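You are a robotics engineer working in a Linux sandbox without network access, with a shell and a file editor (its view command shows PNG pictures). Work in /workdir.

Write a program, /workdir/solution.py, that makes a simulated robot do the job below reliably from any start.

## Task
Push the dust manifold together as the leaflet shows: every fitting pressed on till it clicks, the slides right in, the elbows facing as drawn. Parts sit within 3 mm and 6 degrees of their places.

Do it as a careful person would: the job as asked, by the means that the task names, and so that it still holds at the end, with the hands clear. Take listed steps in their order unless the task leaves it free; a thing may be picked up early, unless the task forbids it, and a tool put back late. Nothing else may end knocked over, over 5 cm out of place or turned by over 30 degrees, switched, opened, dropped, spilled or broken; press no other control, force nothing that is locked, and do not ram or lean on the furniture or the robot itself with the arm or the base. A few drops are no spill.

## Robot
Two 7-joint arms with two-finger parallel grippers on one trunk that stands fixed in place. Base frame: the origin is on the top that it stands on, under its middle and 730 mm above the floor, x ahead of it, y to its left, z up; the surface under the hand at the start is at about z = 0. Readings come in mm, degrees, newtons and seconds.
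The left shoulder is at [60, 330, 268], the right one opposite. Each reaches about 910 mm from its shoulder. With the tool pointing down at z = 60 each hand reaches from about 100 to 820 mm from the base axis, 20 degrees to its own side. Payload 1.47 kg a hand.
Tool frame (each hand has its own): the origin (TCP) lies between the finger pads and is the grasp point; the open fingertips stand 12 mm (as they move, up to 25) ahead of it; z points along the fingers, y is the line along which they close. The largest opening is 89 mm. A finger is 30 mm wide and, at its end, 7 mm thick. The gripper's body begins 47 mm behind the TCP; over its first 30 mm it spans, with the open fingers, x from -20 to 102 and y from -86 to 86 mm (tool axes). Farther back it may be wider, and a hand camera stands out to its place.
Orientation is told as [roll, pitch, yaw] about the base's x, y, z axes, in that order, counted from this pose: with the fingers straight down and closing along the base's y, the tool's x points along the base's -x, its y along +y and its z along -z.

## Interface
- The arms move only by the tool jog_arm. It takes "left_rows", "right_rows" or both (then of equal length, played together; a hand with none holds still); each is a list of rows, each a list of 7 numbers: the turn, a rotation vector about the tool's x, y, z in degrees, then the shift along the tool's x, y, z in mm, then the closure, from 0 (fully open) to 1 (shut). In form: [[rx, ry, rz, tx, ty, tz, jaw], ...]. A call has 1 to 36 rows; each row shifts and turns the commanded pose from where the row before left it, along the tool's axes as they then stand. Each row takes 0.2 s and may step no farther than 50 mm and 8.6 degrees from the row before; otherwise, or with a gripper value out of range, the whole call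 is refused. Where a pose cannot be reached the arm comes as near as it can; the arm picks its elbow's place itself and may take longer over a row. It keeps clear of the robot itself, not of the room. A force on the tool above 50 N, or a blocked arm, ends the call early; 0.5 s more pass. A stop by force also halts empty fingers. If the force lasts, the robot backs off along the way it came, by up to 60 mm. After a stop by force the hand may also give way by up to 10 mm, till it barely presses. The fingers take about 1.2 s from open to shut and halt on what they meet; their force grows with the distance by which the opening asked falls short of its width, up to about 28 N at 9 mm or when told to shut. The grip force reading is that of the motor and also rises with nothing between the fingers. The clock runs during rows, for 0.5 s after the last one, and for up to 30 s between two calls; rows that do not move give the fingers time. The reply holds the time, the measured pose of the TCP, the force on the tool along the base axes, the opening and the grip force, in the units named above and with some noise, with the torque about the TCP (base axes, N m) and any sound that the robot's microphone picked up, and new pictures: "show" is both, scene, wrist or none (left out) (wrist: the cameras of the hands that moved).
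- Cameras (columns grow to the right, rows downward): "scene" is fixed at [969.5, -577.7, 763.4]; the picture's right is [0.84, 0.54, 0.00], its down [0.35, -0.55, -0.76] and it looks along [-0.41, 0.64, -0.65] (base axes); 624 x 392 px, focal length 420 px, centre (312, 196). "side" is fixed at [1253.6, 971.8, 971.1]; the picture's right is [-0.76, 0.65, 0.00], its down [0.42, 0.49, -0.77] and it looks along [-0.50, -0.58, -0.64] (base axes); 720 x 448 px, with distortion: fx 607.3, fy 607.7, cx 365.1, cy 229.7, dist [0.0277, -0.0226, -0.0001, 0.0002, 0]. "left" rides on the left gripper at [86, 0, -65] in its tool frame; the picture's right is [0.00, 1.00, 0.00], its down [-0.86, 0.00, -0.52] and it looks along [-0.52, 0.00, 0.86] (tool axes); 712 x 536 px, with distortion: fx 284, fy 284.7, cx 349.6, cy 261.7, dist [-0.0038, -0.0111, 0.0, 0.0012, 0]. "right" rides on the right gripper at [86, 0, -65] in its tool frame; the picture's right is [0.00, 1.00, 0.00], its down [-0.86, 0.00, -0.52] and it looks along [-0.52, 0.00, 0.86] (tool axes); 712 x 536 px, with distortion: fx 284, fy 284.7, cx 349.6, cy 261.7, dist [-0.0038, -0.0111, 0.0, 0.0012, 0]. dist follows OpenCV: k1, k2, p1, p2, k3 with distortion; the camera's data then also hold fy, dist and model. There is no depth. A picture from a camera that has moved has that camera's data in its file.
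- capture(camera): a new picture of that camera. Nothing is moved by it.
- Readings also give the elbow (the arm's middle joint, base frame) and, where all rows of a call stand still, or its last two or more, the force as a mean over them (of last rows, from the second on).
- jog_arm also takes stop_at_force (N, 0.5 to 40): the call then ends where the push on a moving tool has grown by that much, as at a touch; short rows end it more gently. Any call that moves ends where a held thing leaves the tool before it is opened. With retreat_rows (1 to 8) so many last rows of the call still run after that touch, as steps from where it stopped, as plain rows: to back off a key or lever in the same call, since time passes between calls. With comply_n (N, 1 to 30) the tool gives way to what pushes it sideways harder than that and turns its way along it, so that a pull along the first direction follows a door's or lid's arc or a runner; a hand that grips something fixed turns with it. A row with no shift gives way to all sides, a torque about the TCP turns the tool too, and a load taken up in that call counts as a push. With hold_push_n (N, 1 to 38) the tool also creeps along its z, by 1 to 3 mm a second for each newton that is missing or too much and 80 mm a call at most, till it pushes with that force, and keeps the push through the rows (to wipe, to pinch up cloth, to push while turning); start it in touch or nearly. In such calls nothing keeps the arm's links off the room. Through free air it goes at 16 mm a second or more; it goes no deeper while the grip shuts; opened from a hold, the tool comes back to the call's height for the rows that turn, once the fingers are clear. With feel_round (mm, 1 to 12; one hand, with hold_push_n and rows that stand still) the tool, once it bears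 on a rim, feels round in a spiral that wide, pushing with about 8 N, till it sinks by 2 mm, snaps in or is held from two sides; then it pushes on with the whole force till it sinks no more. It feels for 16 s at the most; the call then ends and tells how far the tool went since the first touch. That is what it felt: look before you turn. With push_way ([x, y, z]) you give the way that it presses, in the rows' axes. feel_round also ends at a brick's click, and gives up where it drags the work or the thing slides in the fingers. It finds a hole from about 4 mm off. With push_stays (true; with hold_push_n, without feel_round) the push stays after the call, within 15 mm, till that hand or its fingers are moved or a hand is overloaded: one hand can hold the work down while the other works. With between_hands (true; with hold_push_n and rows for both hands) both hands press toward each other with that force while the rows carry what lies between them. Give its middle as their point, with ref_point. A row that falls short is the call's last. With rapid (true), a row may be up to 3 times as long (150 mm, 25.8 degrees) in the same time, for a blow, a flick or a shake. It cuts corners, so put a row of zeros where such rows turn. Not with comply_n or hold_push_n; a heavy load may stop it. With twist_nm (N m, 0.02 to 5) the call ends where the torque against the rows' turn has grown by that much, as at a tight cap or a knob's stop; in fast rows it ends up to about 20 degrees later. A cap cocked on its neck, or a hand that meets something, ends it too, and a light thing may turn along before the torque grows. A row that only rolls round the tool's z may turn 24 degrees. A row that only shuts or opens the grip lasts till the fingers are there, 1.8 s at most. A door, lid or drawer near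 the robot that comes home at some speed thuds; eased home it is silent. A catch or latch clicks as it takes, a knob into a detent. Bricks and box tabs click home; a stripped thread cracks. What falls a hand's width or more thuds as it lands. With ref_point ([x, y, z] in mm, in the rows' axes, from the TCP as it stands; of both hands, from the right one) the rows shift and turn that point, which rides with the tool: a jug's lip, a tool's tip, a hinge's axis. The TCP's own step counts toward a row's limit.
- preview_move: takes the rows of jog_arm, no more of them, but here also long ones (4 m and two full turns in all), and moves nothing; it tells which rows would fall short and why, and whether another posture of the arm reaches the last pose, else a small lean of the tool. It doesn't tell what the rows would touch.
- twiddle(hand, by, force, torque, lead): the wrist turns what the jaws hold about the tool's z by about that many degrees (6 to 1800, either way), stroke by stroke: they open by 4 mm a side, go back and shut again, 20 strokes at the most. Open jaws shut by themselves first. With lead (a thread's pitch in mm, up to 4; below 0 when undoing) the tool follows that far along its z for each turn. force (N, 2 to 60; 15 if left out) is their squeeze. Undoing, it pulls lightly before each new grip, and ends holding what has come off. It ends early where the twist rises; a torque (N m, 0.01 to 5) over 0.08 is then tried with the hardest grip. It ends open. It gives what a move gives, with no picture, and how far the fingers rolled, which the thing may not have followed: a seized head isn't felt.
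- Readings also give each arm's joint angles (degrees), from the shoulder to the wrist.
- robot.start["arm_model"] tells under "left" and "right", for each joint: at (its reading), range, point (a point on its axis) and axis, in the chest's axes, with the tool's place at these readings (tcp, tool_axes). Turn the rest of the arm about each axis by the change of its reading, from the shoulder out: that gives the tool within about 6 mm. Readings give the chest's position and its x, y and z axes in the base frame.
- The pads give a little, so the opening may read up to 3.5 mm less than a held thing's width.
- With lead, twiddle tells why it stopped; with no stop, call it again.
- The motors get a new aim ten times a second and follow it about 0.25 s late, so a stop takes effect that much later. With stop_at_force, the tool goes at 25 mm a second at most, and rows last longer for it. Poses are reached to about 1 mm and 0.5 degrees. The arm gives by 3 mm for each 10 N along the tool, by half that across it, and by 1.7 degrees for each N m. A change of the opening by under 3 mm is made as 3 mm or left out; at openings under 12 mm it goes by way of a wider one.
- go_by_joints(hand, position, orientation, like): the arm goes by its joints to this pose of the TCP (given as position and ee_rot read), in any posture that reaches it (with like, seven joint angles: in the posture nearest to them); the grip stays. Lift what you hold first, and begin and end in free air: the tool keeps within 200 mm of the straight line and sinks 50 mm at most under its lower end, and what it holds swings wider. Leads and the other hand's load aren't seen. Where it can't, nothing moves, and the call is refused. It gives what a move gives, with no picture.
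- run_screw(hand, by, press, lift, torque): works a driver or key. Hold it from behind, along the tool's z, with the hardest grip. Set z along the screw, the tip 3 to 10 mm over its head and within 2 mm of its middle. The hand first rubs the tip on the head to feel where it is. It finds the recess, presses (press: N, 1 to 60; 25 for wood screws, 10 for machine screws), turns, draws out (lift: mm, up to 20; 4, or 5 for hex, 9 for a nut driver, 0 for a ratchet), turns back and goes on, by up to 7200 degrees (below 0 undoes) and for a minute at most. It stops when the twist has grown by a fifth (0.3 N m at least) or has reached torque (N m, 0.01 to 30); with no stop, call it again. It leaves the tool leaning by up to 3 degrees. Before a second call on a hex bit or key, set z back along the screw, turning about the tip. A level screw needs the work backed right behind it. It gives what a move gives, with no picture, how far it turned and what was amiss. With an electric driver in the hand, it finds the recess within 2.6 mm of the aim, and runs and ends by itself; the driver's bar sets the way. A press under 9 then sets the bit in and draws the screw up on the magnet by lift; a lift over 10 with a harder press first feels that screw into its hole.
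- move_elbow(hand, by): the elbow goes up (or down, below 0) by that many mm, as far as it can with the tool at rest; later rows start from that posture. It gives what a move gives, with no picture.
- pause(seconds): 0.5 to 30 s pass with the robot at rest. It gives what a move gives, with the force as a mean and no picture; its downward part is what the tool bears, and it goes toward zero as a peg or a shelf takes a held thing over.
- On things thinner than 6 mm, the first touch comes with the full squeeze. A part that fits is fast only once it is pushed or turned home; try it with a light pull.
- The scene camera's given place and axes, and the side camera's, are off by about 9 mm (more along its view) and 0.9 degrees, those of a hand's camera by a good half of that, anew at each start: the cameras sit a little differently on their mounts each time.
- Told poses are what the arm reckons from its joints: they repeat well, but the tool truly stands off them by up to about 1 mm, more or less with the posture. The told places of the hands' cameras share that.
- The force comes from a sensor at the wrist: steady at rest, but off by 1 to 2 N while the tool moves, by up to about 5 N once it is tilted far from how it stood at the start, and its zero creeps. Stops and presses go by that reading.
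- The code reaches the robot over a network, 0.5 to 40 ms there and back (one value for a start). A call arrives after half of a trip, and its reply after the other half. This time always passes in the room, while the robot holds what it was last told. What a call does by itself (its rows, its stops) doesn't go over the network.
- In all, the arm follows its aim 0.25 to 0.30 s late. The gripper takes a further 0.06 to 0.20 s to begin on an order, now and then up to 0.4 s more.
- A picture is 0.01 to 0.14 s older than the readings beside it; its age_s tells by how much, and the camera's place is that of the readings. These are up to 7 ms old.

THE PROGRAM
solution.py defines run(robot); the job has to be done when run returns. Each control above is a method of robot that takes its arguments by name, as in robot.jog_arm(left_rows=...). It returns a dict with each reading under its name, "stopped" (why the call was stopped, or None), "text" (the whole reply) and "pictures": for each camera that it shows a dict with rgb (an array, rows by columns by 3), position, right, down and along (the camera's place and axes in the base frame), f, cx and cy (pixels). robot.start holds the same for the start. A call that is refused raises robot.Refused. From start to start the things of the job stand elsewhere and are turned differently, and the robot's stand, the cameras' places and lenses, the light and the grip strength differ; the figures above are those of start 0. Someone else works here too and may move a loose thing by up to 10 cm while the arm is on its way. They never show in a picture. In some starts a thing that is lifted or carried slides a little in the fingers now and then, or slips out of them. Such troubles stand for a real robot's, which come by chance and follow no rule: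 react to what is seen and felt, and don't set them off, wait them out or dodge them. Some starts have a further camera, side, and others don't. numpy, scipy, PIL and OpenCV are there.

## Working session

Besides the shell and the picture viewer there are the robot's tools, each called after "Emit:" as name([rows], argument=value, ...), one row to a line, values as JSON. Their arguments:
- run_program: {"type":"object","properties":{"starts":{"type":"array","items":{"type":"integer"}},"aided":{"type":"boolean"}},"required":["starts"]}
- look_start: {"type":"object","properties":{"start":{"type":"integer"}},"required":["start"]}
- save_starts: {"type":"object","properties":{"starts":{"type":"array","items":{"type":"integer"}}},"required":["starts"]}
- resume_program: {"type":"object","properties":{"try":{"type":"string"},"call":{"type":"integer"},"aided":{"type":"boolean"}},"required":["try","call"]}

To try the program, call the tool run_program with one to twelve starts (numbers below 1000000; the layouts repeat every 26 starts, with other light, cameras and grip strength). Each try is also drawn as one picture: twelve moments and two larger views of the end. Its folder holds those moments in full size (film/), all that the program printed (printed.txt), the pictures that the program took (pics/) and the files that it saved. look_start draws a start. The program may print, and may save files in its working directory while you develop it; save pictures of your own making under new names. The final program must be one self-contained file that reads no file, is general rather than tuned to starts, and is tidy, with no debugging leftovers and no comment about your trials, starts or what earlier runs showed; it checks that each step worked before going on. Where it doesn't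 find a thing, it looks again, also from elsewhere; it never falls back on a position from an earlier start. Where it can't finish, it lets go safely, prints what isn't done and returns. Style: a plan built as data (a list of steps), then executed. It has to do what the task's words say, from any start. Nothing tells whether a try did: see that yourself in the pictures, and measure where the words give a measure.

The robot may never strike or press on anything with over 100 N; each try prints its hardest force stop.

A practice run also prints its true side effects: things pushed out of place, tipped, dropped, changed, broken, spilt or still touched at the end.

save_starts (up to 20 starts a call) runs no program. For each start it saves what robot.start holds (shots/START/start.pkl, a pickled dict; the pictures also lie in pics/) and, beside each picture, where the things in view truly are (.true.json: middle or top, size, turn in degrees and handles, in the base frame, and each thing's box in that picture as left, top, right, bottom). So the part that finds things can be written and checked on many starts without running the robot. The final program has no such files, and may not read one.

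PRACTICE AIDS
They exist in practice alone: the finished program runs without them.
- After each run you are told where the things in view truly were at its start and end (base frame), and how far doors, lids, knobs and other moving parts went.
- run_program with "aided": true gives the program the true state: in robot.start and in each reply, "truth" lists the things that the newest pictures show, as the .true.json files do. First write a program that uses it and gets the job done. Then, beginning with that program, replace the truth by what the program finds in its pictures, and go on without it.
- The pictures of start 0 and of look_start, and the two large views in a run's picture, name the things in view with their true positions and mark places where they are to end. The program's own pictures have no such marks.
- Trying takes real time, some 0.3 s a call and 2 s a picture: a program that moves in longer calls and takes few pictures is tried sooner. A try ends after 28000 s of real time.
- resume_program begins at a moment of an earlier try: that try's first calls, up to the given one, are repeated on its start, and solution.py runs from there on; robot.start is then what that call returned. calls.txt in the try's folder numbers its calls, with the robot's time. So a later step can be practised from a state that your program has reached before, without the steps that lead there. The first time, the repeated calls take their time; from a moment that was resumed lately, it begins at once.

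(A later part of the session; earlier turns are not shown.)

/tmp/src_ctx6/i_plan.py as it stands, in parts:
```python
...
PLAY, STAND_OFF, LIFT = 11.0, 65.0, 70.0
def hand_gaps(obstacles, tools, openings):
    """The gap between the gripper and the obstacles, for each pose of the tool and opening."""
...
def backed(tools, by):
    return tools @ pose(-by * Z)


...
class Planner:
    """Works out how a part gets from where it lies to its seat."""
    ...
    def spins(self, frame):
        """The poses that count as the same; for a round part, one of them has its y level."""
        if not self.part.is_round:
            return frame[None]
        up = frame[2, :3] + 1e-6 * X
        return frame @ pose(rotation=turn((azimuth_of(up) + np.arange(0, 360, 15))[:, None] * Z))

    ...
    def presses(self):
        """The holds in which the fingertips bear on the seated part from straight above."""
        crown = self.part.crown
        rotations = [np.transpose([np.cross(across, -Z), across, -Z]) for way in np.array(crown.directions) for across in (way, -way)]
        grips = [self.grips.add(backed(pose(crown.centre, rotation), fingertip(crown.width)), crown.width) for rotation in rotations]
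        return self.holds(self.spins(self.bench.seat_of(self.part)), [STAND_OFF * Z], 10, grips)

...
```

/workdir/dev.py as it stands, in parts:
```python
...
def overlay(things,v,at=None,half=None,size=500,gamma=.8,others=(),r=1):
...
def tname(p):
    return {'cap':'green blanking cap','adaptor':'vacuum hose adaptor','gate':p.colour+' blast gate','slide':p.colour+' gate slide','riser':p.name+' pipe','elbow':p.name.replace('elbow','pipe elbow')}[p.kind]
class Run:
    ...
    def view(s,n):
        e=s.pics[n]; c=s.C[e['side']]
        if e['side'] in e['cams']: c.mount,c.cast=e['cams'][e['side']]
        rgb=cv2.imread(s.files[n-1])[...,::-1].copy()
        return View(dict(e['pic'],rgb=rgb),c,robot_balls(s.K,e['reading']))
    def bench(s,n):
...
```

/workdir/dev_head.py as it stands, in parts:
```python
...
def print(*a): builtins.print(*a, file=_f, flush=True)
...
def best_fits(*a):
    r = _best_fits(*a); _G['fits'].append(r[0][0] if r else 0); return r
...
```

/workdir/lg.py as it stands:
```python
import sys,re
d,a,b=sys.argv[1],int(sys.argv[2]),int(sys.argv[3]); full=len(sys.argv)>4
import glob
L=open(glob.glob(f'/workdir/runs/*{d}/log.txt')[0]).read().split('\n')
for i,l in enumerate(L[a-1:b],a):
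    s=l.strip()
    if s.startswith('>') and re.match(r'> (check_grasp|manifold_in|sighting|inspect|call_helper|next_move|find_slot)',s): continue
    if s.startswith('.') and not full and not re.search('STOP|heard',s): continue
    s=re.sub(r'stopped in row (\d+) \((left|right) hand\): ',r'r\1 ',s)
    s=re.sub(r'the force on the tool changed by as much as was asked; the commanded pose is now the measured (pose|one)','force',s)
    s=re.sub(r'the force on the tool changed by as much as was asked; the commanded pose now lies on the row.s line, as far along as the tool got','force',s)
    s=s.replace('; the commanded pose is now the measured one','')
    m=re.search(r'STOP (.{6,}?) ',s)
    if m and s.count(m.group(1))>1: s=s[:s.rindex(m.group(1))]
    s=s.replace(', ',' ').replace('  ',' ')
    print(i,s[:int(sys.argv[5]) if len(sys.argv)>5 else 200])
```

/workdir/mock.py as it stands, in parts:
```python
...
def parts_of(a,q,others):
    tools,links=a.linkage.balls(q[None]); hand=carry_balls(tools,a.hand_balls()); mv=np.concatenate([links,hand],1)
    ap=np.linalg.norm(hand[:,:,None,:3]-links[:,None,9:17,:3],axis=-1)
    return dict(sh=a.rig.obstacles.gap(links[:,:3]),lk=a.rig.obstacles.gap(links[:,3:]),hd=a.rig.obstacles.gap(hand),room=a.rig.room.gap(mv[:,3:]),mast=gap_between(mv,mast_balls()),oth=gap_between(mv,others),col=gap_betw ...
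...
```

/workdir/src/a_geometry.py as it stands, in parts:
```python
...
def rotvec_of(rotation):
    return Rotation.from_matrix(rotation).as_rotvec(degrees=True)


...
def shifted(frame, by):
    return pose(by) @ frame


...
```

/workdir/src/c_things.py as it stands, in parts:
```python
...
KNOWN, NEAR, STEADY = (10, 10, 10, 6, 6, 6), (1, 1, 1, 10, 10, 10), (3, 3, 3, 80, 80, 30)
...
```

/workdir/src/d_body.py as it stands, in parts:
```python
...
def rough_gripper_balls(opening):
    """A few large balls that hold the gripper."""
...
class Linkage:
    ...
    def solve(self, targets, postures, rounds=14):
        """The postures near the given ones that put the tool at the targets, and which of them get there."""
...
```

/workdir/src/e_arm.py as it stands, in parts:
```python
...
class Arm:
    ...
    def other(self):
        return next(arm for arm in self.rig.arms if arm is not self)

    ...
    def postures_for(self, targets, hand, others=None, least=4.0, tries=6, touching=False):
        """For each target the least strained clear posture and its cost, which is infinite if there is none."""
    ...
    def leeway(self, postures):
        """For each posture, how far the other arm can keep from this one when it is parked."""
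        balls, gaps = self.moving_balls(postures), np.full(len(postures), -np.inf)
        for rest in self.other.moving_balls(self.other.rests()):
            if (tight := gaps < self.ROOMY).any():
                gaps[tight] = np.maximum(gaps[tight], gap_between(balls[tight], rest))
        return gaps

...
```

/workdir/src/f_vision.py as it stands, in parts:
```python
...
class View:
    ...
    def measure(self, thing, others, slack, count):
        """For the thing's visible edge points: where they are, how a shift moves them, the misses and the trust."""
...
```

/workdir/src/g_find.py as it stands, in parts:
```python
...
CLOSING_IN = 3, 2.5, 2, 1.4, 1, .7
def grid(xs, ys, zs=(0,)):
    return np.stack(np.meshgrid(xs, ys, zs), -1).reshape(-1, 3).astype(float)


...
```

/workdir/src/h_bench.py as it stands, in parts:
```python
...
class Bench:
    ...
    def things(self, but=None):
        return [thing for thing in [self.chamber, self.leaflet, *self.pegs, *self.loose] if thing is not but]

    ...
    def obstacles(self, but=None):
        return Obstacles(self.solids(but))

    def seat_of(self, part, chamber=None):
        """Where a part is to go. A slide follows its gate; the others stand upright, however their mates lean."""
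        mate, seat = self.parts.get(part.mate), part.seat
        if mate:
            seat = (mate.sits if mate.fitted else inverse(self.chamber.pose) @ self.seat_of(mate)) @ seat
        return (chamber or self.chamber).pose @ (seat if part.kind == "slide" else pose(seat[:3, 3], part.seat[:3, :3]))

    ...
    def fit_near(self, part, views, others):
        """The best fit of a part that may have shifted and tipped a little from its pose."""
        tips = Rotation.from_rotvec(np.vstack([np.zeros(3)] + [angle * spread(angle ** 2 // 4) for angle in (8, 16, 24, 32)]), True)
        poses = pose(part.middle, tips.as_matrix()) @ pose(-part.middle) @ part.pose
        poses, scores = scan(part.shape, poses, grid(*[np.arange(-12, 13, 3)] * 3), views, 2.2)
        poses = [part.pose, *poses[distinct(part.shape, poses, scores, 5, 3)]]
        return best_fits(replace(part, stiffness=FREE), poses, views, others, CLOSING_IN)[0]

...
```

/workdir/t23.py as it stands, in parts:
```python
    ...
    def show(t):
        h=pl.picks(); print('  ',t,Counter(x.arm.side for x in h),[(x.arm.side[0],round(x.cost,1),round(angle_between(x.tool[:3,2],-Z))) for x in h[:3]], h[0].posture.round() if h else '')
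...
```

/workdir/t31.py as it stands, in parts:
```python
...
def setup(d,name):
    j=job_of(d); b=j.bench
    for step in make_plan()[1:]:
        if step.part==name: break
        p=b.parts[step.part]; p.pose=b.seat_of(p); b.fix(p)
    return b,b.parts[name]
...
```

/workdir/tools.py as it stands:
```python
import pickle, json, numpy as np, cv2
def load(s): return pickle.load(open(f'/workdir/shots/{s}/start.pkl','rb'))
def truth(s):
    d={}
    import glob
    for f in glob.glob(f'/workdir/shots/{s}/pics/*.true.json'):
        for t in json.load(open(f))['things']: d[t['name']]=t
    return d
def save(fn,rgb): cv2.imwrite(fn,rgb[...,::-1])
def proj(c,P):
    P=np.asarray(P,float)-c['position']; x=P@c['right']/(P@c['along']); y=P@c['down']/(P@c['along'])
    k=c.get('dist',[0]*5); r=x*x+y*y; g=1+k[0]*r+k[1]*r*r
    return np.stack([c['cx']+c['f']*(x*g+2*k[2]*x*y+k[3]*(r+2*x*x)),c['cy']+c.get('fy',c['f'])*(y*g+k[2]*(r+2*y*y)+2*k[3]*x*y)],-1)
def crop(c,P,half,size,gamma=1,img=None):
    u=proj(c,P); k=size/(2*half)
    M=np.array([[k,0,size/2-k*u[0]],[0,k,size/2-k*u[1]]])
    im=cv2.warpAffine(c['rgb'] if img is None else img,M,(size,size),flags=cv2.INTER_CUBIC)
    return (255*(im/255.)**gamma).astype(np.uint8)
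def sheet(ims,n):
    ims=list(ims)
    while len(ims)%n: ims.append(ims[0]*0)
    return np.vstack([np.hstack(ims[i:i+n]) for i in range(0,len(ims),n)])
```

```bash
cd /workdir && export OMP_NUM_THREADS=1 OPENBLAS_NUM_THREADS=1 && cat > t33.py <<'P'
from t31 import *
for d,n in (('022_start148','large elbow'),('021_start137','small riser'),('021_start141','small elbow')):
    b,p=setup(d,n); p.pose=b.seat_of(p); pl=Planner(b,p); b.rig.obstacles=b.obstacles(but=p)
    print(d,n,len(pl.presses()))
    G=pl.grips; gs=np.arange(len(G.regular),len(G.costs)); tools=(pl.spins(p.pose)[:,None]@G.tools[gs]).reshape(-1,4,4)[:4]
    print(hand_gaps(b.rig.obstacles,tools,np.full(len(tools),p.crown.width+PLAY)), tools[0,:3,3])
    for arm in b.rig.arms:
        q,c=arm.postures_for(tools,rough_gripper_balls(45),least=-100,tries=8,touching=True)
        q2,r2=arm.linkage.solve(backed(tools,STAND_OFF),q,8)
        for a,x,a2,ok in zip(q,c,q2,r2): print(arm.side,a.round(),round(x,1),ok,a2.round(),{k:round(float(v[0])) for k,v in parts_of(arm,a,arm.other.linkage.column).items() if v[0]<25},arm.leeway(a[None]).round())
P
python t33.py
```

```text
022_start148 large elbow 0
[7. 7.] [450.92 376.25 243.83]
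left [-32. -17.  23. 130.   7.  66. 163.] 2.6 True [-33. -18.  22. 121.   7.  76. 163.] {'room': 4} [363.]
left [ -5. -15.  -2. 130.  -1.  65. -10.] 1.4 True [ -4. -17.  -2. 121.  -1.  76. -10.] {'room': -2} [386.]
right [  60.   71.    2.    9.   -1.   98. -113.] inf False [  61.   67.    1.    9.   -1.  102. -114.] {'hd': 14} [152.]
right [60. 71.  2.  9. -1. 98. 67.] inf False [ 61.  67.   1.   9.  -1. 102.  66.] {'hd': 14} [152.]
021_start137 small riser 0
[7. 7. 7. 7.] [401.88 269.04 170.96]
left [  8. -20.   2. 147.   1.  53.  23.] 4.0 True [  8. -24.   2. 139.   1.  65.  23.] {'room': -24} [392.]
left [  67.   19.  -68.  117. -160.  -58.    2.] 3.5 True [  73.   14.  -73.  110. -166.  -67.    8.] {} [329.]
left [  8. -20.   2. 147.   1.  53.  38.] 4.0 True [  8. -24.   2. 139.   1.  65.  38.] {'room': -24} [392.]
left [  67.   19.  -68.  117. -160.  -58.   17.] 3.5 True [  73.   14.  -73.  110. -166.  -67.   23.] {} [329.]
right [57. 52.  8. 49. -6. 79. 49.] 0.8 False [59. 61.  7. 23. -6. 96. 48.] {} [148.]
right [  57.   52.    8.   49.   -6.   79. -131.] 0.9 False [  59.   61.    7.   23.   -6.   96. -132.] {} [148.]
right [57. 52.  7. 49. -6. 79. 34.] 0.8 False [59. 61.  6. 23. -6. 96. 33.] {} [148.]
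right [  57.   52.    7.   49.   -6.   79. -146.] 0.9 False [  59.   61.    6.   23.   -6.   96. -147.] {} [148.]
021_start141 small elbow 0
[7. 7.] [444.33 340.58 200.79]
left [ -1. -15.  -1. 137.  -0.  58. -99.] 1.6 True [ -1. -18.  -1. 129.  -0.  69. -99.] {'room': 11} [395.]
left [ -1. -14.  -1. 137.  -0.  58.  81.] 1.6 True [ -1. -18.  -1. 129.  -0.  69.  81.] {'room': 11} [395.]
right [ 60.  71.   7.  13.  -7.  95. 159.] inf False [ 60.  67.   5.  13.  -5.  99. 159.] {} [163.]
right [ 60.  71.   7.  13.  -7.  95. -21.] inf False [ 60.  67.   5.  13.  -5.  99. -21.] {} [163.]
```

```bash
cd /workdir && python lg.py 022_start149 1080 1230 f 150 | grep -v "PIC\|go_ " | sed -n '24,112p'
```

```text
1125 . #773 1103s jog r [569.1 -31.4 141.9] F [0.1 -1.9 -1.1] w 46.1 stop=6
1126 . #774 1104s jog r [569.5 -32.3 141.0] F [0.7 -2.8 -0.9] w 34.6
1127 . #775 1105s jog l [522.5 -8.2 122.1] F [1.3 1.6 0.2] w 49.7
1128 . #776 1109s jog l [498.5 40.2 156.3] F [1.3 1.5 -0.1] w 49.7 stop=8
1131 < check_grasp 0.66 [0.3 0.3 0.3] [-0.2 -0.2 0.1] err [-0.7 0.6 1.5] tilt 57.5/57 yaw 48.2/128.0
1135 > seat
1136 REFUSED go_by_joints go_by_joints was refused: it found no way there; nothing moved
1139 REFUSED go_by_joints go_by_joints was refused: it found no way there; nothing moved
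1140 REFUSED go_by_joints go_by_joints was refused: it found no way there; nothing moved
1143 REFUSED go_by_joints go_by_joints was refused: it found no way there; nothing moved
1146 . #787 1126s jog r [552.7 275.4 222.7] F [1.1 -2.1 -0.5] w 33.8 stop=5
1150 < call_helper angle 69
1151 > press_on
1156 < manifold_in 0.44 0.36 seat [0. 0. 0.5] tilt 0.0
1157 < check_grasp 0.44 0.36 0.46 0.55 [ 2.3 -1.4 -1.7] [-0.1 -2.3 -5.7] err [ 0.8 -0.7 0.7] tilt 2.2/3 yaw -3.8/92.0
1158 . #792 1131s jog r [549.8 277.3 223.7] F [0.9 -1.9 -0.6] w 33.8 stop=5
1163 < manifold_in 0.49 0.36 seat [-0. -0.  0.4] tilt 0.0
1164 < check_grasp 0.49 0.36 0.49 0.48 [-0.1 -0.1 0.3] [-0.2 0.1 0. ] err [ 0.2 -1.4 0.4] tilt 0.2/1 yaw 1.7/97.0
1165 . #795 1133s jog r [550.7 278.0 224.7] F [1.2 -1.6 -1.1] w 33.8 stop=5
1166 . #796 1134s jog r [551.1 277.6 219.5] F [0.8 -1.9 -0.9] w 33.8 stop=4
1167 . #797 1135s jog r [550.4 277.6 217.4] F [1.0 -1.5 -0.6] w 33.8 stop=4
1168 . #798 1136s jog r [550.2 277.6 215.0] F [0.9 -1.6 -0.6] w 33.8 stop=4
1169 . #799 1140s jog r [550.9 277.1 199.9] F [1.1 -1.8 -0.8] w 33.8 stop=4
1170 . #800 1140s jog r [551.1 277.0 199.1] F [1.3 -1.8 0.0] w 33.8
1171 . #801 1141s jog r [551.1 277.0 199.1] F [1.5 -1.8 1.3] w 33.8
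1172 . #802 1142s jog r [551.1 277.0 199.0] F [1.4 -2.1 2.9] w 33.8
1173 . #803 1143s jog r [551.1 277.1 199.0] F [1.3 -2.3 3.7] w 33.8
1174 . #804 1143s jog r [551.1 277.2 198.9] F [0.9 -2.6 4.7] w 33.8
1175 . #805 1144s jog r [551.2 277.4 199.0] F [1.0 -2.3 0.9] w 33.8
1176 . #806 1145s jog r [551.1 277.4 199.0] F [0.9 -2.4 2.4] w 33.8
1177 . #807 1146s jog r [551.2 277.5 198.9] F [0.4 -3.5 5.1] w 33.8
1178 . #808 1147s jog r [551.2 277.3 198.7] F [1.0 -2.5 6.6] w 33.8
1179 . #809 1148s jog r [551.7 277.5 198.5] F [0.7 -3.3 9.1] w 33.8
1180 . #810 1149s jog r [551.7 277.3 198.3] F [1.5 -2.1 9.8] w 33.8
1181 . #811 1150s jog r [552.2 277.2 197.1] F [1.8 -1.7 10.9] w 33.8
1182 . #812 1151s jog r [552.9 277.3 196.1] F [2.7 -1.2 12.9] w 33.8
1183 . #813 1152s jog r [553.3 277.5 195.8] F [1.9 -2.3 15.2] w 33.8
1184 . #814 1153s jog r [553.3 277.5 195.7] F [1.2 -3.4 17.1] w 33.8
1185 . #815 1154s jog r [553.2 277.6 195.6] F [0.0 -5.0 20.1] w 33.8
1186 . #816 1155s jog r [553.3 277.5 195.5] F [0.8 -3.0 21.9] w 33.8
1187 . #817 1156s jog r [553.1 277.7 196.8] F [1.4 -1.7 2.0] w 33.8
1192 < manifold_in 0.48 0.35 seat [-0. -0.  0.7] tilt 0.0
1193 < check_grasp 0.48 0.35 0.16 0.46 [-3.9 -0.5 0.1] [-0.3 2.7 0.1] err [-1.6 -1. -3. ] tilt 1.4/6 yaw 2.6/98.0
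1194 . #820 1157s jog r [553.5 278.3 195.5] F [0.9 -1.5 -0.6] w 46.4
1195 . #821 1158s jog r [553.2 278.3 196.5] F [0.9 -1.4 -0.6] w 46.4 stop=8
1196 . #822 1161s jog r [508.6 270.2 243.6] F [1.2 -1.6 -0.9] w 46.4 stop=8
1201 < manifold_in 0.49 0.34 seat [-0.  0.  0.7] tilt 0.0
1202 < inspect 0.49 0.34 0.43 0.47 0.57 1.8 mm 5.5 deg [-0.6 0.5 1.6] err [ 0.8 -0.7 -0.3] tilt 0.3/0 yaw 7.5/98.0
1203 > press_home
1205 . #826 1166s jog l [556.1 400.3 270.9] F [1.2 1.2 0.2] w 0.0
1209 < manifold_in 0.36 seat [ 0.1 -0.  0.4] tilt 0.0
1210 . #829 1170s jog l [534.9 276.6 262.9] F [0.3 0.7 -0.8] w 0.0 stop=5
1211 . #830 1172s jog l [533.2 275.8 242.2] F [0.2 0.7 -0.7] w 0.0 stop=5
1212 . #831 1174s jog l [533.1 275.9 230.8] F [0.2 0.7 -0.5] w 0.0 stop=5
1213 . #832 1176s jog l [533.7 275.9 222.5] F [0.2 0.7 -0.6] w 0.0 stop=4
1214 . #833 1177s jog l [534.2 275.8 222.1] F [-0.4 0.7 2.7] w 0.0
1215 . #834 1178s jog l [533.8 275.8 222.0] F [0.3 0.8 5.0] w 0.0
1216 . #835 1178s jog l [534.6 275.4 221.9] F [-0.9 1.0 8.3] w 0.0
1217 . #836 1180s jog l [535.4 275.6 221.6] F [-0.3 0.9 11.8] w 0.0
1218 . #837 1180s jog l [535.9 275.4 221.1] F [0.0 1.2 14.1] w 0.0
1219 . #838 1181s jog l [534.8 275.6 220.7] F [-4.8 1.0 18.1] w 0.0  heard: snap
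1220 . #839 1182s jog l [534.5 275.7 221.5] F [0.2 0.7 -0.6] w 0.0
1221 . #840 1186s jog l [534.5 275.8 287.6] F [0.1 0.8 -0.7] w 0.0 stop=8
1228 < manifold_in 0.36 0.40 seat [ 0.9 -0.1 0.4] tilt 0.0
1229 < inspect 0.36 0.40 0.53 0.56 0.7 mm 5.6 deg [0. 0.3 0.6] err [-0.7 -0.5 -0.3] tilt 0.2/0 yaw 7.5/98.0
1230 < fit  cpu 9
```

```bash
cd /workdir && grep -n -B3 "HALT sighting" runs/022_start14[46]/log.txt | grep -E "PIC|HALT" | sed 's/runs.022_start//; s/log.txt//' | tr -s ' ' | paste - - | cut -c1-170
```

```text
144/-82- . #58 PIC 25 left	144/:83: !! HALT sighting the adaptor is not where it was 0.19 0.54
144/-138- . #98 PIC 32 right	144/:139: !! HALT sighting the adaptor is not where it was 0.16 0.47
144/-173- . #122 PIC 37 left	144/:174: !! HALT sighting the adaptor is not where it was 0.19 0.63
144/-469- . #320 PIC 76 left	144/:470: !! HALT sighting the yellow gate is not where it was 0.19 0.66
144/-1252- . #861 PIC 169 left	144/:1253: !! HALT sighting the medium riser is not where it was 0.24 0.45
144/-1572- . #1078 PIC 206 right	144/:1573: !! HALT sighting the small elbow is not where it was 0.17 0.59
144/-1634- . #1120 PIC 214 left	144/:1635: !! HALT sighting the small elbow is not where it was 0.20 0.55
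144/-1691- . #1155 PIC 221 left	144/:1692: !! HALT sighting the small elbow is not where it was 0.12 0.58
144/-1847- . #1258 PIC 239 left	144/:1848: !! HALT sighting the medium elbow is not where it was 0.27 0.60
144/-2030- . #1381 PIC 262 left	144/:2031: !! HALT sighting the large elbow is not where it was 0.20 0.52
146/-327- . #219 PIC 56 right	146/:328: !! HALT sighting the blue gate is not where it was 0.29 0.54
146/-1323- . #926 PIC 163 right	146/:1324: !! HALT sighting the small elbow is not where it was 0.21 0.48
```

```bash
cd /workdir && export OMP_NUM_THREADS=1 OPENBLAS_NUM_THREADS=1 && cat > t34.py <<'P'
from dev import *
R=Run('022_start144'); ims=[]
for n in (25,32,37,76,169,206):
    v=R.view(n); b=R.bench(n); p=b.part; e=R.pics[n]
    t=[x for x in e['truth'] or [] if x['name']==tname(p)]
    fit=b.fit_near(p,[v],b.things(p))[1]
    print(n,p.name,'exp-truth',p.middle-t[0]['centre'] if t else None,'fit-truth',fit.middle-t[0]['centre'] if t else None,'mount',v.camera.mount[:3,3],rotvec_of(v.camera.mount[:3,:3]))
    ims.append(overlay([p],v,p.middle,70,size=420,gamma=.7,others=[b.chamber,p]))
cv2.imwrite('v/show.png',np.vstack([np.hstack(ims[:3]),np.hstack(ims[3:])])[...,::-1])
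P
python t34.py; sed -n 63,86p runs/022_start144/log.txt | cut -c1-150 | grep -v "go_ "
```

```text
25 adaptor exp-truth [-1.07 -0.89  1.51] fit-truth [2.86 2.78 1.06] mount [-4.27 -0.11 -9.69] [0.13 0.   0.66]
32 adaptor exp-truth [2.56 3.17 1.25] fit-truth [-2.55 -1.86  0.8 ] mount [1.88 1.83 0.9 ] [-0.06 -0.28  0.26]
37 adaptor exp-truth [-0.73 -2.08  1.3 ] fit-truth [ 5.09 -0.76  0.59] mount [-4.27 -0.11 -9.69] [0.13 0.   0.66]
76 yellow gate exp-truth [-1.9  -1.42  1.16] fit-truth [ 1.9   2.32 -1.  ] mount [-4.27 -0.11 -9.69] [0.13 0.   0.66]
169 medium riser exp-truth [ 0.38 -0.56 -0.07] fit-truth [0.94 1.06 1.25] mount [-4.27 -0.11 -9.69] [0.13 0.   0.66]
206 small elbow exp-truth [2.1  3.45 0.71] fit-truth [-1.04 -1.01  1.07] mount [1.88 1.83 0.9 ] [-0.06 -0.28  0.26]
 > fit adaptor
   > confirm adaptor
     . #47 PIC 22 right
     . #49 PIC 23 right
     . #51 PIC 24 right
     < confirm 0.40 0.43 0.43 0.43 0.43 0.66 True err [-1.1 -0.9  1.5] tilt 109.9/110 yaw 65.9/118.0 
   > next_move
     < next_move  3.5 l52/20 l52/46 r36/37 r36/15 cpu 7
   > pick_up 
     . #54 115s jog l [348.4, 130.5, 788.8] F [-1.6, 1.5, 2.5] w 62.9   
     > sighting 
       . #58 PIC 25 left
       !! HALT sighting the adaptor is not where it was 0.19 0.54
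   > let_go
   > confirm adaptor
```

View /workdir/v/show.png

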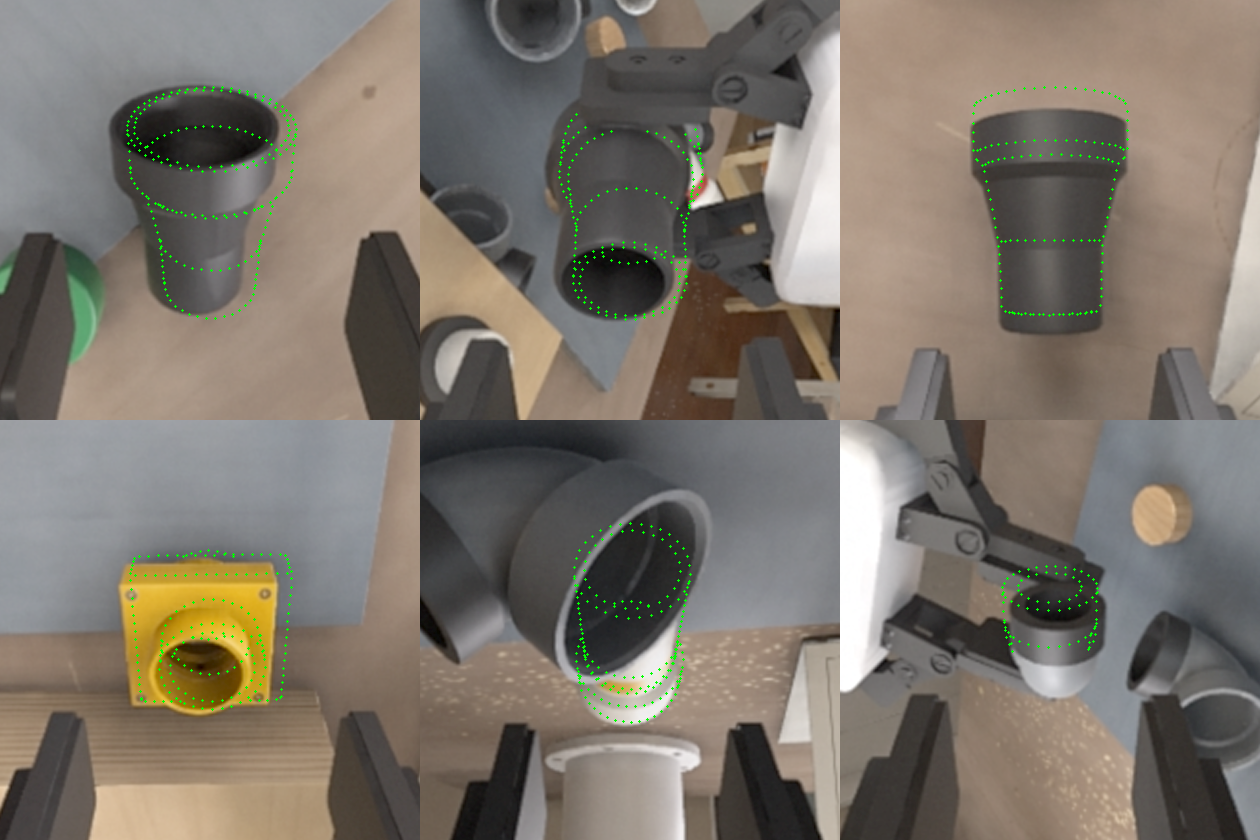

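```bash
cd /workdir && python lg.py 022_start144 815 880 f 130 | grep -v "PIC\|go_ " | head -48; echo; python lg.py 022_start144 1345 1400 f 130 | grep -v "PIC\|go_ " | head -36
```

```text
815 . #559 873s jog r [621.1 -228.5 115.0] F [0.1 -0.1 -0.9] w 14.0
818 < check_grasp 0.48 0.52 [-0.1 0.4 0.1] [ 0.9 0. -0.2] err [-1.4 -1.  0.3] tilt 1.2/0 yaw 57.5/57.0
819 > seat
821 . #562 879s jog r [558.3 -122.0 120.0] F [0.0 -0.1 -0.7] w 14.0 stop=5
825 < call_helper angle 80
826 > slide_in
831 < manifold_in 0.27 0.18 0.42 0.15 0.36 seat [-0.9 -0.6 0.7] tilt 0.0
832 < check_grasp 0.27 0.18 0.42 0.15 0.36 0.36 0.38 [ 0.3 0.5 -1.8] [-1.7 0.1 0.1] err [-1.5 -1.2 -1.3] tilt 2.0/1 yaw 89.9/89.0
833 . #567 887s jog r [564.8 -116.8 120.5] F [-0.2 -0.1 -0.9] w 14.0 stop=5
838 < manifold_in 0.15 0.37 seat [-1. -0.1 1.2] tilt 0.1
839 < check_grasp 0.15 0.37 0.38 0.38 [-0. -0.4 0.5] [-0.2 0.1 -0.1] err [-1.8 -0.8 -0.9] tilt 0.2/1 yaw 89.8/89.0
840 . #570 888s jog r [563.7 -117.9 120.1] F [0.1 0.0 -1.0] w 14.0 stop=5
841 . #571 889s jog r [562.5 -117.9 120.0] F [-0.2 0.0 -0.9] w 14.0 stop=3
842 . #572 890s jog r [559.4 -116.9 121.0] F [-0.1 -0.2 -0.8] w 14.0 stop=3
843 . #573 892s jog r [557.3 -116.0 120.3] F [0.1 0.0 -0.9] w 14.0
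844 . #574 894s jog r [556.5 -116.7 120.1] F [0.3 0.1 -0.6] w 14.0
845 . #575 894s jog r [555.0 -116.8 120.2] F [0.0 0.0 -0.8] w 14.0
846 . #576 895s jog r [553.6 -117.1 120.7] F [0.1 0.1 -1.0] w 14.0
847 . #577 896s jog r [552.6 -117.3 120.5] F [1.0 -0.5 -0.7] w 14.0
848 . #578 897s jog r [552.4 -117.4 120.8] F [3.5 0.3 -1.1] w 14.0
849 . #579 898s jog r [552.0 -117.6 121.4] F [5.8 0.5 -1.5] w 14.0
850 . #580 898s jog r [552.0 -117.5 121.3] F [1.2 -0.1 -1.2] w 14.0
851 . #581 899s jog r [563.8 -118.2 121.0] F [-0.2 -0.1 -0.9] w 14.0 stop=8
856 < manifold_in 0.13 0.38 seat [-0.3 0.  1. ] tilt 0.0
857 < check_grasp 0.13 0.38 0.34 0.36 [ 0. -0.7 -0.2] [-0.5 0.1 -0.1] err [-1. -0.4 -0.8] tilt 1.2/1 yaw 90.0/90.0
858 . #584 901s jog r [564.6 -117.3 121.2] F [0.0 -0.3 -0.9] w 14.0 stop=5
859 . #585 902s jog r [562.3 -117.7 119.1] F [-0.2 -0.3 -1.0] w 14.0 stop=3
860 . #586 903s jog r [559.6 -117.3 120.8] F [0.5 -0.1 -0.6] w 14.0 stop=3
861 . #587 904s jog r [558.3 -117.3 120.6] F [0.2 0.0 -0.8] w 14.0
862 . #588 905s jog r [556.9 -117.3 120.8] F [0.1 -0.1 -0.8] w 14.0
863 . #589 906s jog r [555.5 -117.1 120.7] F [-0.1 0.0 -0.9] w 14.0
864 . #590 906s jog r [553.9 -117.1 120.3] F [0.1 0.1 -0.9] w 14.0
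865 . #591 907s jog r [552.4 -116.9 121.1] F [2.0 -0.2 -0.6] w 14.0
866 . #592 908s jog r [552.2 -116.9 121.4] F [3.6 0.3 -1.1] w 14.0
867 . #593 909s jog r [551.7 -117.1 121.8] F [4.3 -0.7 -0.7] w 14.0
868 . #594 910s jog r [551.6 -117.1 122.0] F [6.1 0.3 -1.4] w 14.0
869 . #595 910s jog r [551.6 -117.0 121.9] F [1.2 0.1 -0.7] w 14.0
870 . #596 911s jog r [564.0 -116.9 122.2] F [0.1 0.0 -1.0] w 14.0 stop=8
875 < manifold_in 0.12 0.38 seat [-0.3 0.1 1.1] tilt 0.0
876 < check_grasp 0.12 0.38 0.36 0.38 [ 0. -0.  0.2] [ 0.1 0.1 -0. ] err [-0.8 -0.8 -0.4] tilt 1.0/1 yaw 89.6/89.0
877 . #599 913s jog r [563.7 -116.8 119.8] F [0.0 0.2 -0.7] w 14.0 stop=5
878 . #600 914s jog r [562.1 -116.6 119.9] F [0.5 0.0 -0.7] w 14.0 stop=3
879 . #601 915s jog r [558.8 -116.4 120.0] F [0.0 -0.2 -1.1] w 14.0 stop=3
880 . #602 916s jog r [557.5 -116.5 120.4] F [0.1 0.1 -0.9] w 14.0

1347 < check_grasp 0.55 [-0.8 1.2 -0.5] [ 0.5 -0.5 0. ] err [1.4 0.7 1.1] tilt 92.6/93 yaw -4.3/87.0
1348 > seat
1351 . #925 1356s jog l [455.3 -113.5 196.7] F [-0.7 1.0 -1.6] w 38.9 stop=5
1353 REFUSED go_by_joints go_by_joints was refused: it found no way there; nothing moved
1354 REFUSED go_by_joints go_by_joints was refused: it found no way there; nothing moved
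1357 REFUSED go_by_joints go_by_joints was refused: it found no way there; nothing moved
1361 < call_helper angle 79
1362 > press_on
1367 < manifold_in 0.15 0.47 seat [-1.6 0.1 0. ] tilt 0.0
1368 < check_grasp 0.15 0.47 0.40 0.40 [0.1 0.6 0.8] [-0.1 -0.4 -0. ] err [ 5.2 1.5 -2.3] tilt 0.5/0 yaw -135.1/119.0
1369 . #933 1366s jog l [454.4 -112.9 195.5] F [-0.7 0.7 -2.0] w 38.9 stop=5
1370 . #934 1367s jog l [455.1 -113.6 192.1] F [-0.1 0.7 -1.8] w 38.9 stop=4
1371 . #935 1368s jog l [455.2 -113.6 189.8] F [-0.4 0.2 -1.7] w 38.9 stop=4
1372 . #936 1369s jog l [454.3 -112.6 186.5] F [-0.7 0.9 -2.4] w 38.9 stop=4
1373 . #937 1371s jog l [454.3 -112.5 182.3] F [-0.6 1.0 -1.2] w 38.9 stop=4 STOP r7 force 
1374 . #938 1372s jog l [454.3 -112.4 182.2] F [-1.0 1.5 1.2] w 38.9
1375 . #939 1372s jog l [454.3 -112.4 182.2] F [-1.4 2.1 2.7] w 38.9
1376 . #940 1373s jog l [454.4 -112.4 182.2] F [-1.4 2.0 2.7] w 38.3
1377 . #941 1374s jog l [454.1 -112.1 182.1] F [-0.2 1.0 3.8] w 38.3
1378 . #942 1375s jog l [454.1 -112.0 182.1] F [-0.4 1.1 -0.5] w 38.3
1379 . #943 1376s jog l [454.0 -112.5 195.6] F [-0.5 0.6 -2.0] w 38.3 stop=8
1384 < manifold_in 0.11 0.47 seat [-0.1 0.3 -0. ] tilt 0.0
1385 < check_grasp 0.11 0.47 0.43 0.44 [-0.2 0.2 1. ] [ 0.1 -0.  0. ] err [ 4.6 1.6 -1.7] tilt 0.5/0 yaw -135.2/119.0
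1386 . #946 1378s jog l [456.1 -113.3 195.5] F [-0.6 0.8 -2.0] w 38.3 stop=5
1387 . #947 1379s jog l [456.9 -112.8 191.6] F [-0.3 0.7 -2.1] w 38.3 stop=4
1388 . #948 1380s jog l [456.3 -113.4 187.8] F [-0.2 0.2 -1.6] w 38.3 stop=4
1389 . #949 1381s jog l [455.6 -112.7 185.5] F [-0.5 0.9 -2.2] w 38.3 stop=4
1390 . #950 1383s jog l [455.6 -112.8 182.2] F [-0.4 0.6 -1.1] w 38.3 stop=4 STOP r7 force 
1391 . #951 1384s jog l [455.7 -112.8 182.1] F [-0.6 1.0 0.7] w 38.3
1392 . #952 1384s jog l [455.7 -112.7 182.1] F [-0.9 1.8 2.6] w 38.3
1393 . #953 1385s jog l [455.7 -112.7 182.1] F [-1.3 2.3 4.3] w 38.3
1394 . #954 1386s jog l [455.7 -112.8 182.1] F [0.1 0.2 -0.9] w 38.3
1395 . #955 1387s jog l [455.9 -112.4 195.4] F [-0.4 0.8 -2.4] w 38.3 stop=8
1400 < manifold_in 0.15 0.48 seat [ 0.1 0.2 -0. ] tilt 0.0
```

```bash
cd /workdir && export OMP_NUM_THREADS=1 OPENBLAS_NUM_THREADS=1 && sed -n '834,837p;1380,1383p' runs/022_start144/log.txt | grep PIC; cat > t35.py <<'P'
from dev import *
R=Run('022_start144'); ims=[]
for n in map(int,sys.argv[1:]):
    v=R.view(n); b=R.bench(n); p=b.part; e=R.pics[n]; others=[b.leaflet,p]
    m=replace(b.chamber,stiffness=STEADY)
    f=best_fits(m,[shifted(m.pose,s) for s in grid([-5,0,5],[-5,0,5])],[v],others,(5,4,*CLOSING_IN),700)
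    print(n,v.camera.name,[(round(s,2),(x.pose-m.pose)[:3,3].round(1).tolist()) for s,x in f[:4]], len(v.measure(m,others,1,700)[0]))
    ims.append(overlay([m,p],v,size=600,gamma=.7,others=[m,p],r=1))
cv2.imwrite('v/show.png',np.vstack([np.hstack(ims[:2]),np.hstack(ims[2:])])[...,::-1])
P
sed -i '1a import sys' t35.py; python t35.py $(sed -n '834,837p;1380,1383p' runs/022_start144/log.txt | grep PIC | awk '{print $4}')
```

```text
         . #568 PIC 120 right
         . #569 PIC 121 left
         . #944 PIC 184 left
         . #945 PIC 185 right
120 right [(np.float64(0.3), [-4.3, -4.0, 0.2]), (np.float64(0.23), [-1.0, -5.5, 1.1]), (np.float64(0.22), [-5.5, -1.4, -1.0]), (np.float64(0.16), [-4.9, 4.8, -0.3])] 93
121 left [(np.float64(0.32), [0.6, 2.6, 2.1]), (np.float64(0.31), [0.5, 0.2, 0.4]), (np.float64(0.3), [1.4, 0.5, 0.6]), (np.float64(0.26), [-0.1, -3.6, -1.3])] 120
184 left [(np.float64(0.22), [5.6, 0.4, -0.2]), (np.float64(0.21), [5.5, 4.9, -0.2]), (np.float64(0.19), [5.5, -5.1, -0.3]), (np.float64(0.13), [-5.0, 0.2, -0.1])] 27
185 right [(np.float64(0.45), [0.2, 0.1, -0.1]), (np.float64(0.42), [1.1, 0.6, -0.6]), (np.float64(0.4), [0.8, 2.9, -1.6]), (np.float64(0.39), [-0.4, -0.2, 0.2])] 218
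```

View /workdir/v/show.png

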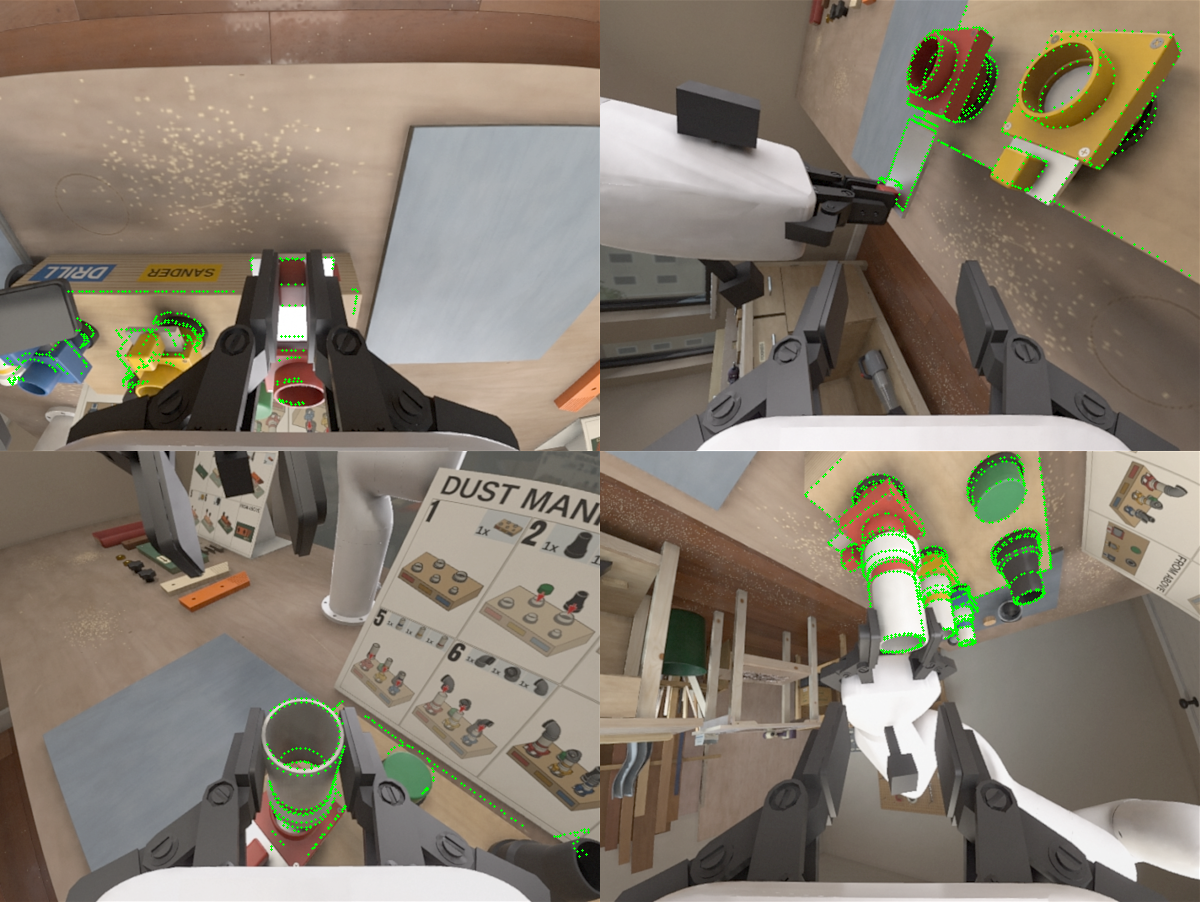

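```bash
cd /workdir && python lg.py 022_start146 84 124 f 260 | grep -v "PIC"; python lg.py 022_start149 158 166 f 200| grep -v PIC;  python lg.py 022_start149 668 682 f 260 | grep -v "PIC"
```

```text
84 . #59 130s jog l [407.0 -240.9 47.9] F [-0.3 0.3 -0.3] w 45.9 stop=6
85 . #60 131s jog l [406.8 -240.6 48.3] F [-0.3 0.3 0.3] w 33.6
86 . #61 132s jog l [406.6 -241.2 52.1] F [-0.3 0.1 -0.5] w 33.6
87 . #62 135s jog l [406.6 -241.2 117.8] F [-0.1 0.2 -0.4] w 33.6
90 < check_grasp 0.46 0.47 [-0.1 -0.3 0.4] [ 0.1 0.1 -0. ] err [-1.3 -1.3 0.6] tilt 99.1/99 yaw -2.1/-127.0
91 > seat
92 . #64 137s go_ l [458.8 -152.4 144.8] F [0.1 0.3 0.3] w 0.0 dq 43 STOP stopped (left hand): the held thing left the tool 
93 !! HALT seat the left arm fell short: stopped (left hand): the held thing left the tool
94 > let_go
95 > confirm adaptor
96 . #65 139s go_ r [404.8 -395.0 788.1] F [-0.6 -0.2 -0.1] w 88.8 dq 1
97 . #66 140s go_ l [307.5 -218.9 491.1] F [-0.5 0.0 -0.2] w 0.0 dq 2
98 . #67 142s go_ l [114.4 -18.4 787.4] F [-0.8 0.0 -1.0] w 0.0 dq 1
99 . #68 146s go_ r [592.0 -252.2 497.4] F [0.2 -0.3 0.1] w 88.8 dq 13
100 . #69 149s go_ r [467.9 -88.9 150.2] F [0.0 -0.1 -0.1] w 88.8 dq 2
102 . #71 155s go_ r [489.1 -140.4 151.9] F [-0.1 0.2 0.1] w 88.8 dq 4
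104 . #73 158s go_ r [466.6 -100.0 152.7] F [0.0 0.3 -0.2] w 88.8 dq 2
106 < confirm 0.28 0.54 0.34 0.38 0.53 0.26 0.44 0.44 True err [-0.7 1.3 1.6] tilt 100.0/100 yaw -34.3/-8.0 cpu 9
108 < next_move 6.3 l36/29 l36/75 cpu 7
109 > pick_up
110 . #75 175s go_ r [331.6 -108.9 789.0] F [-0.1 0.1 -0.3] w 88.8 dq 1
111 . #76 177s jog l [114.1 -16.7 788.4] F [-0.5 0.5 -1.3] w 46.5
112 . #77 179s go_ r [327.8 -555.6 788.7] F [-1.2 0.3 -0.4] w 88.8 dq 4
113 . #78 181s go_ l [320.3 -242.8 503.3] F [0.2 0.0 -0.9] w 46.5 dq 2
114 . #79 182s go_ l [486.1 -220.5 103.7] F [-0.5 0.8 -0.2] w 46.5 dq 0
117 < sighting 0.31 0.52 [ 1.9 -0.7 1.3] [ 0.  -0.6 -31.9]
118 . #81 184s jog l [494.1 -223.2 104.0] F [-0.4 0.2 0.1] w 46.5 stop=6  left hand out of reach approached as far as the arm can: row 5 (row 5: the arm is stretched; short by 3.0 mm and 2.0 degrees) the left upper arm leant on something up to 23 N
119 . #82 185s jog l [492.1 -225.9 123.8] F [-0.5 0.2 -0.1] w 46.5 stop=8 STOP r4 the arm was blocked (upper arm on something outside) left hand out of reach approached as far as the arm can: row 3 (row 3: the arm is stretched; short by 5.0 mm and 0.0 degrees) the
120 . #83 186s jog l [491.7 -225.1 123.8] F [-0.2 0.0 0.8] w 46.5 stop=8  left hand out of reach approached as far as the arm can: row 1 (row 1: the arm is stretched; short by 5.0 mm and 2.0 degrees) the left upper arm leant on something up to 35 N hardest press o
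121 !! HALT pick_up the adaptor could not be gripped 0.31 0.52
122 > let_go
123 > confirm adaptor
124 . #84 188s go_ l [222.9 19.1 789.3] F [-0.9 0.9 -0.5] w 46.5 dq 3 the left upper arm leant on something up to 7 N hardest press of base trunk or arm so far: 51 N stops so far: 1
160 < sighting 0.50 0.64 [-0.8 1.5 0.9] [-0.6 -0.6 14.8]
161 . #109 189s jog r [466.4 10.2 85.8] F [0.2 0.1 0.1] w 53.3 stop=6
162 . #110 191s jog r [461.2 7.9 65.4] F [-0.1 0.4 -0.2] w 53.3 stop=6
163 . #111 193s jog r [459.2 5.6 51.2] F [0.0 0.4 0.0] w 53.3 stop=6
164 . #112 194s jog r [458.1 5.6 46.9] F [-0.4 0.4 0.0] w 53.3 stop=6 STOP r4 force 
165 . #113 198s jog r [471.3 12.2 110.8] F [0.1 0.2 0.0] w 53.3 stop=8
166 !! HALT pick_up the cap could not be gripped 0.50 0.64
668 . #464 660s jog l [683.6 60.1 43.9] F [0.1 0.9 -0.4] w 14.0
669 . #465 660s jog l [683.4 60.4 47.6] F [0.0 0.6 -1.0] w 14.0
670 . #466 663s jog l [683.7 60.1 114.1] F [0.2 0.6 -0.9] w 14.0
673 < check_grasp 0.43 0.43 [0.2 0.3 0.2] [ 0.8 -0.  0.2] err [-0.1 -0.8 0.3] tilt 0.9/0 yaw 90.0/90.0
674 > seat
675 . #468 664s go_ l [666.0 141.8 150.4] F [1.8 3.3 0.7] w 0.0 dq 8 STOP stopped (left hand): the held thing left the tool 
676 !! HALT seat the left arm fell short: stopped (left hand): the held thing left the tool
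677 > let_go
678 > confirm red slide
679 . #469 668s go_ l [658.1 165.1 134.6] F [0.3 1.0 -0.3] w 0.0 dq 1
681 . #471 673s go_ l [632.2 121.6 138.3] F [0.5 0.6 -0.5] w 0.0 dq 2
```

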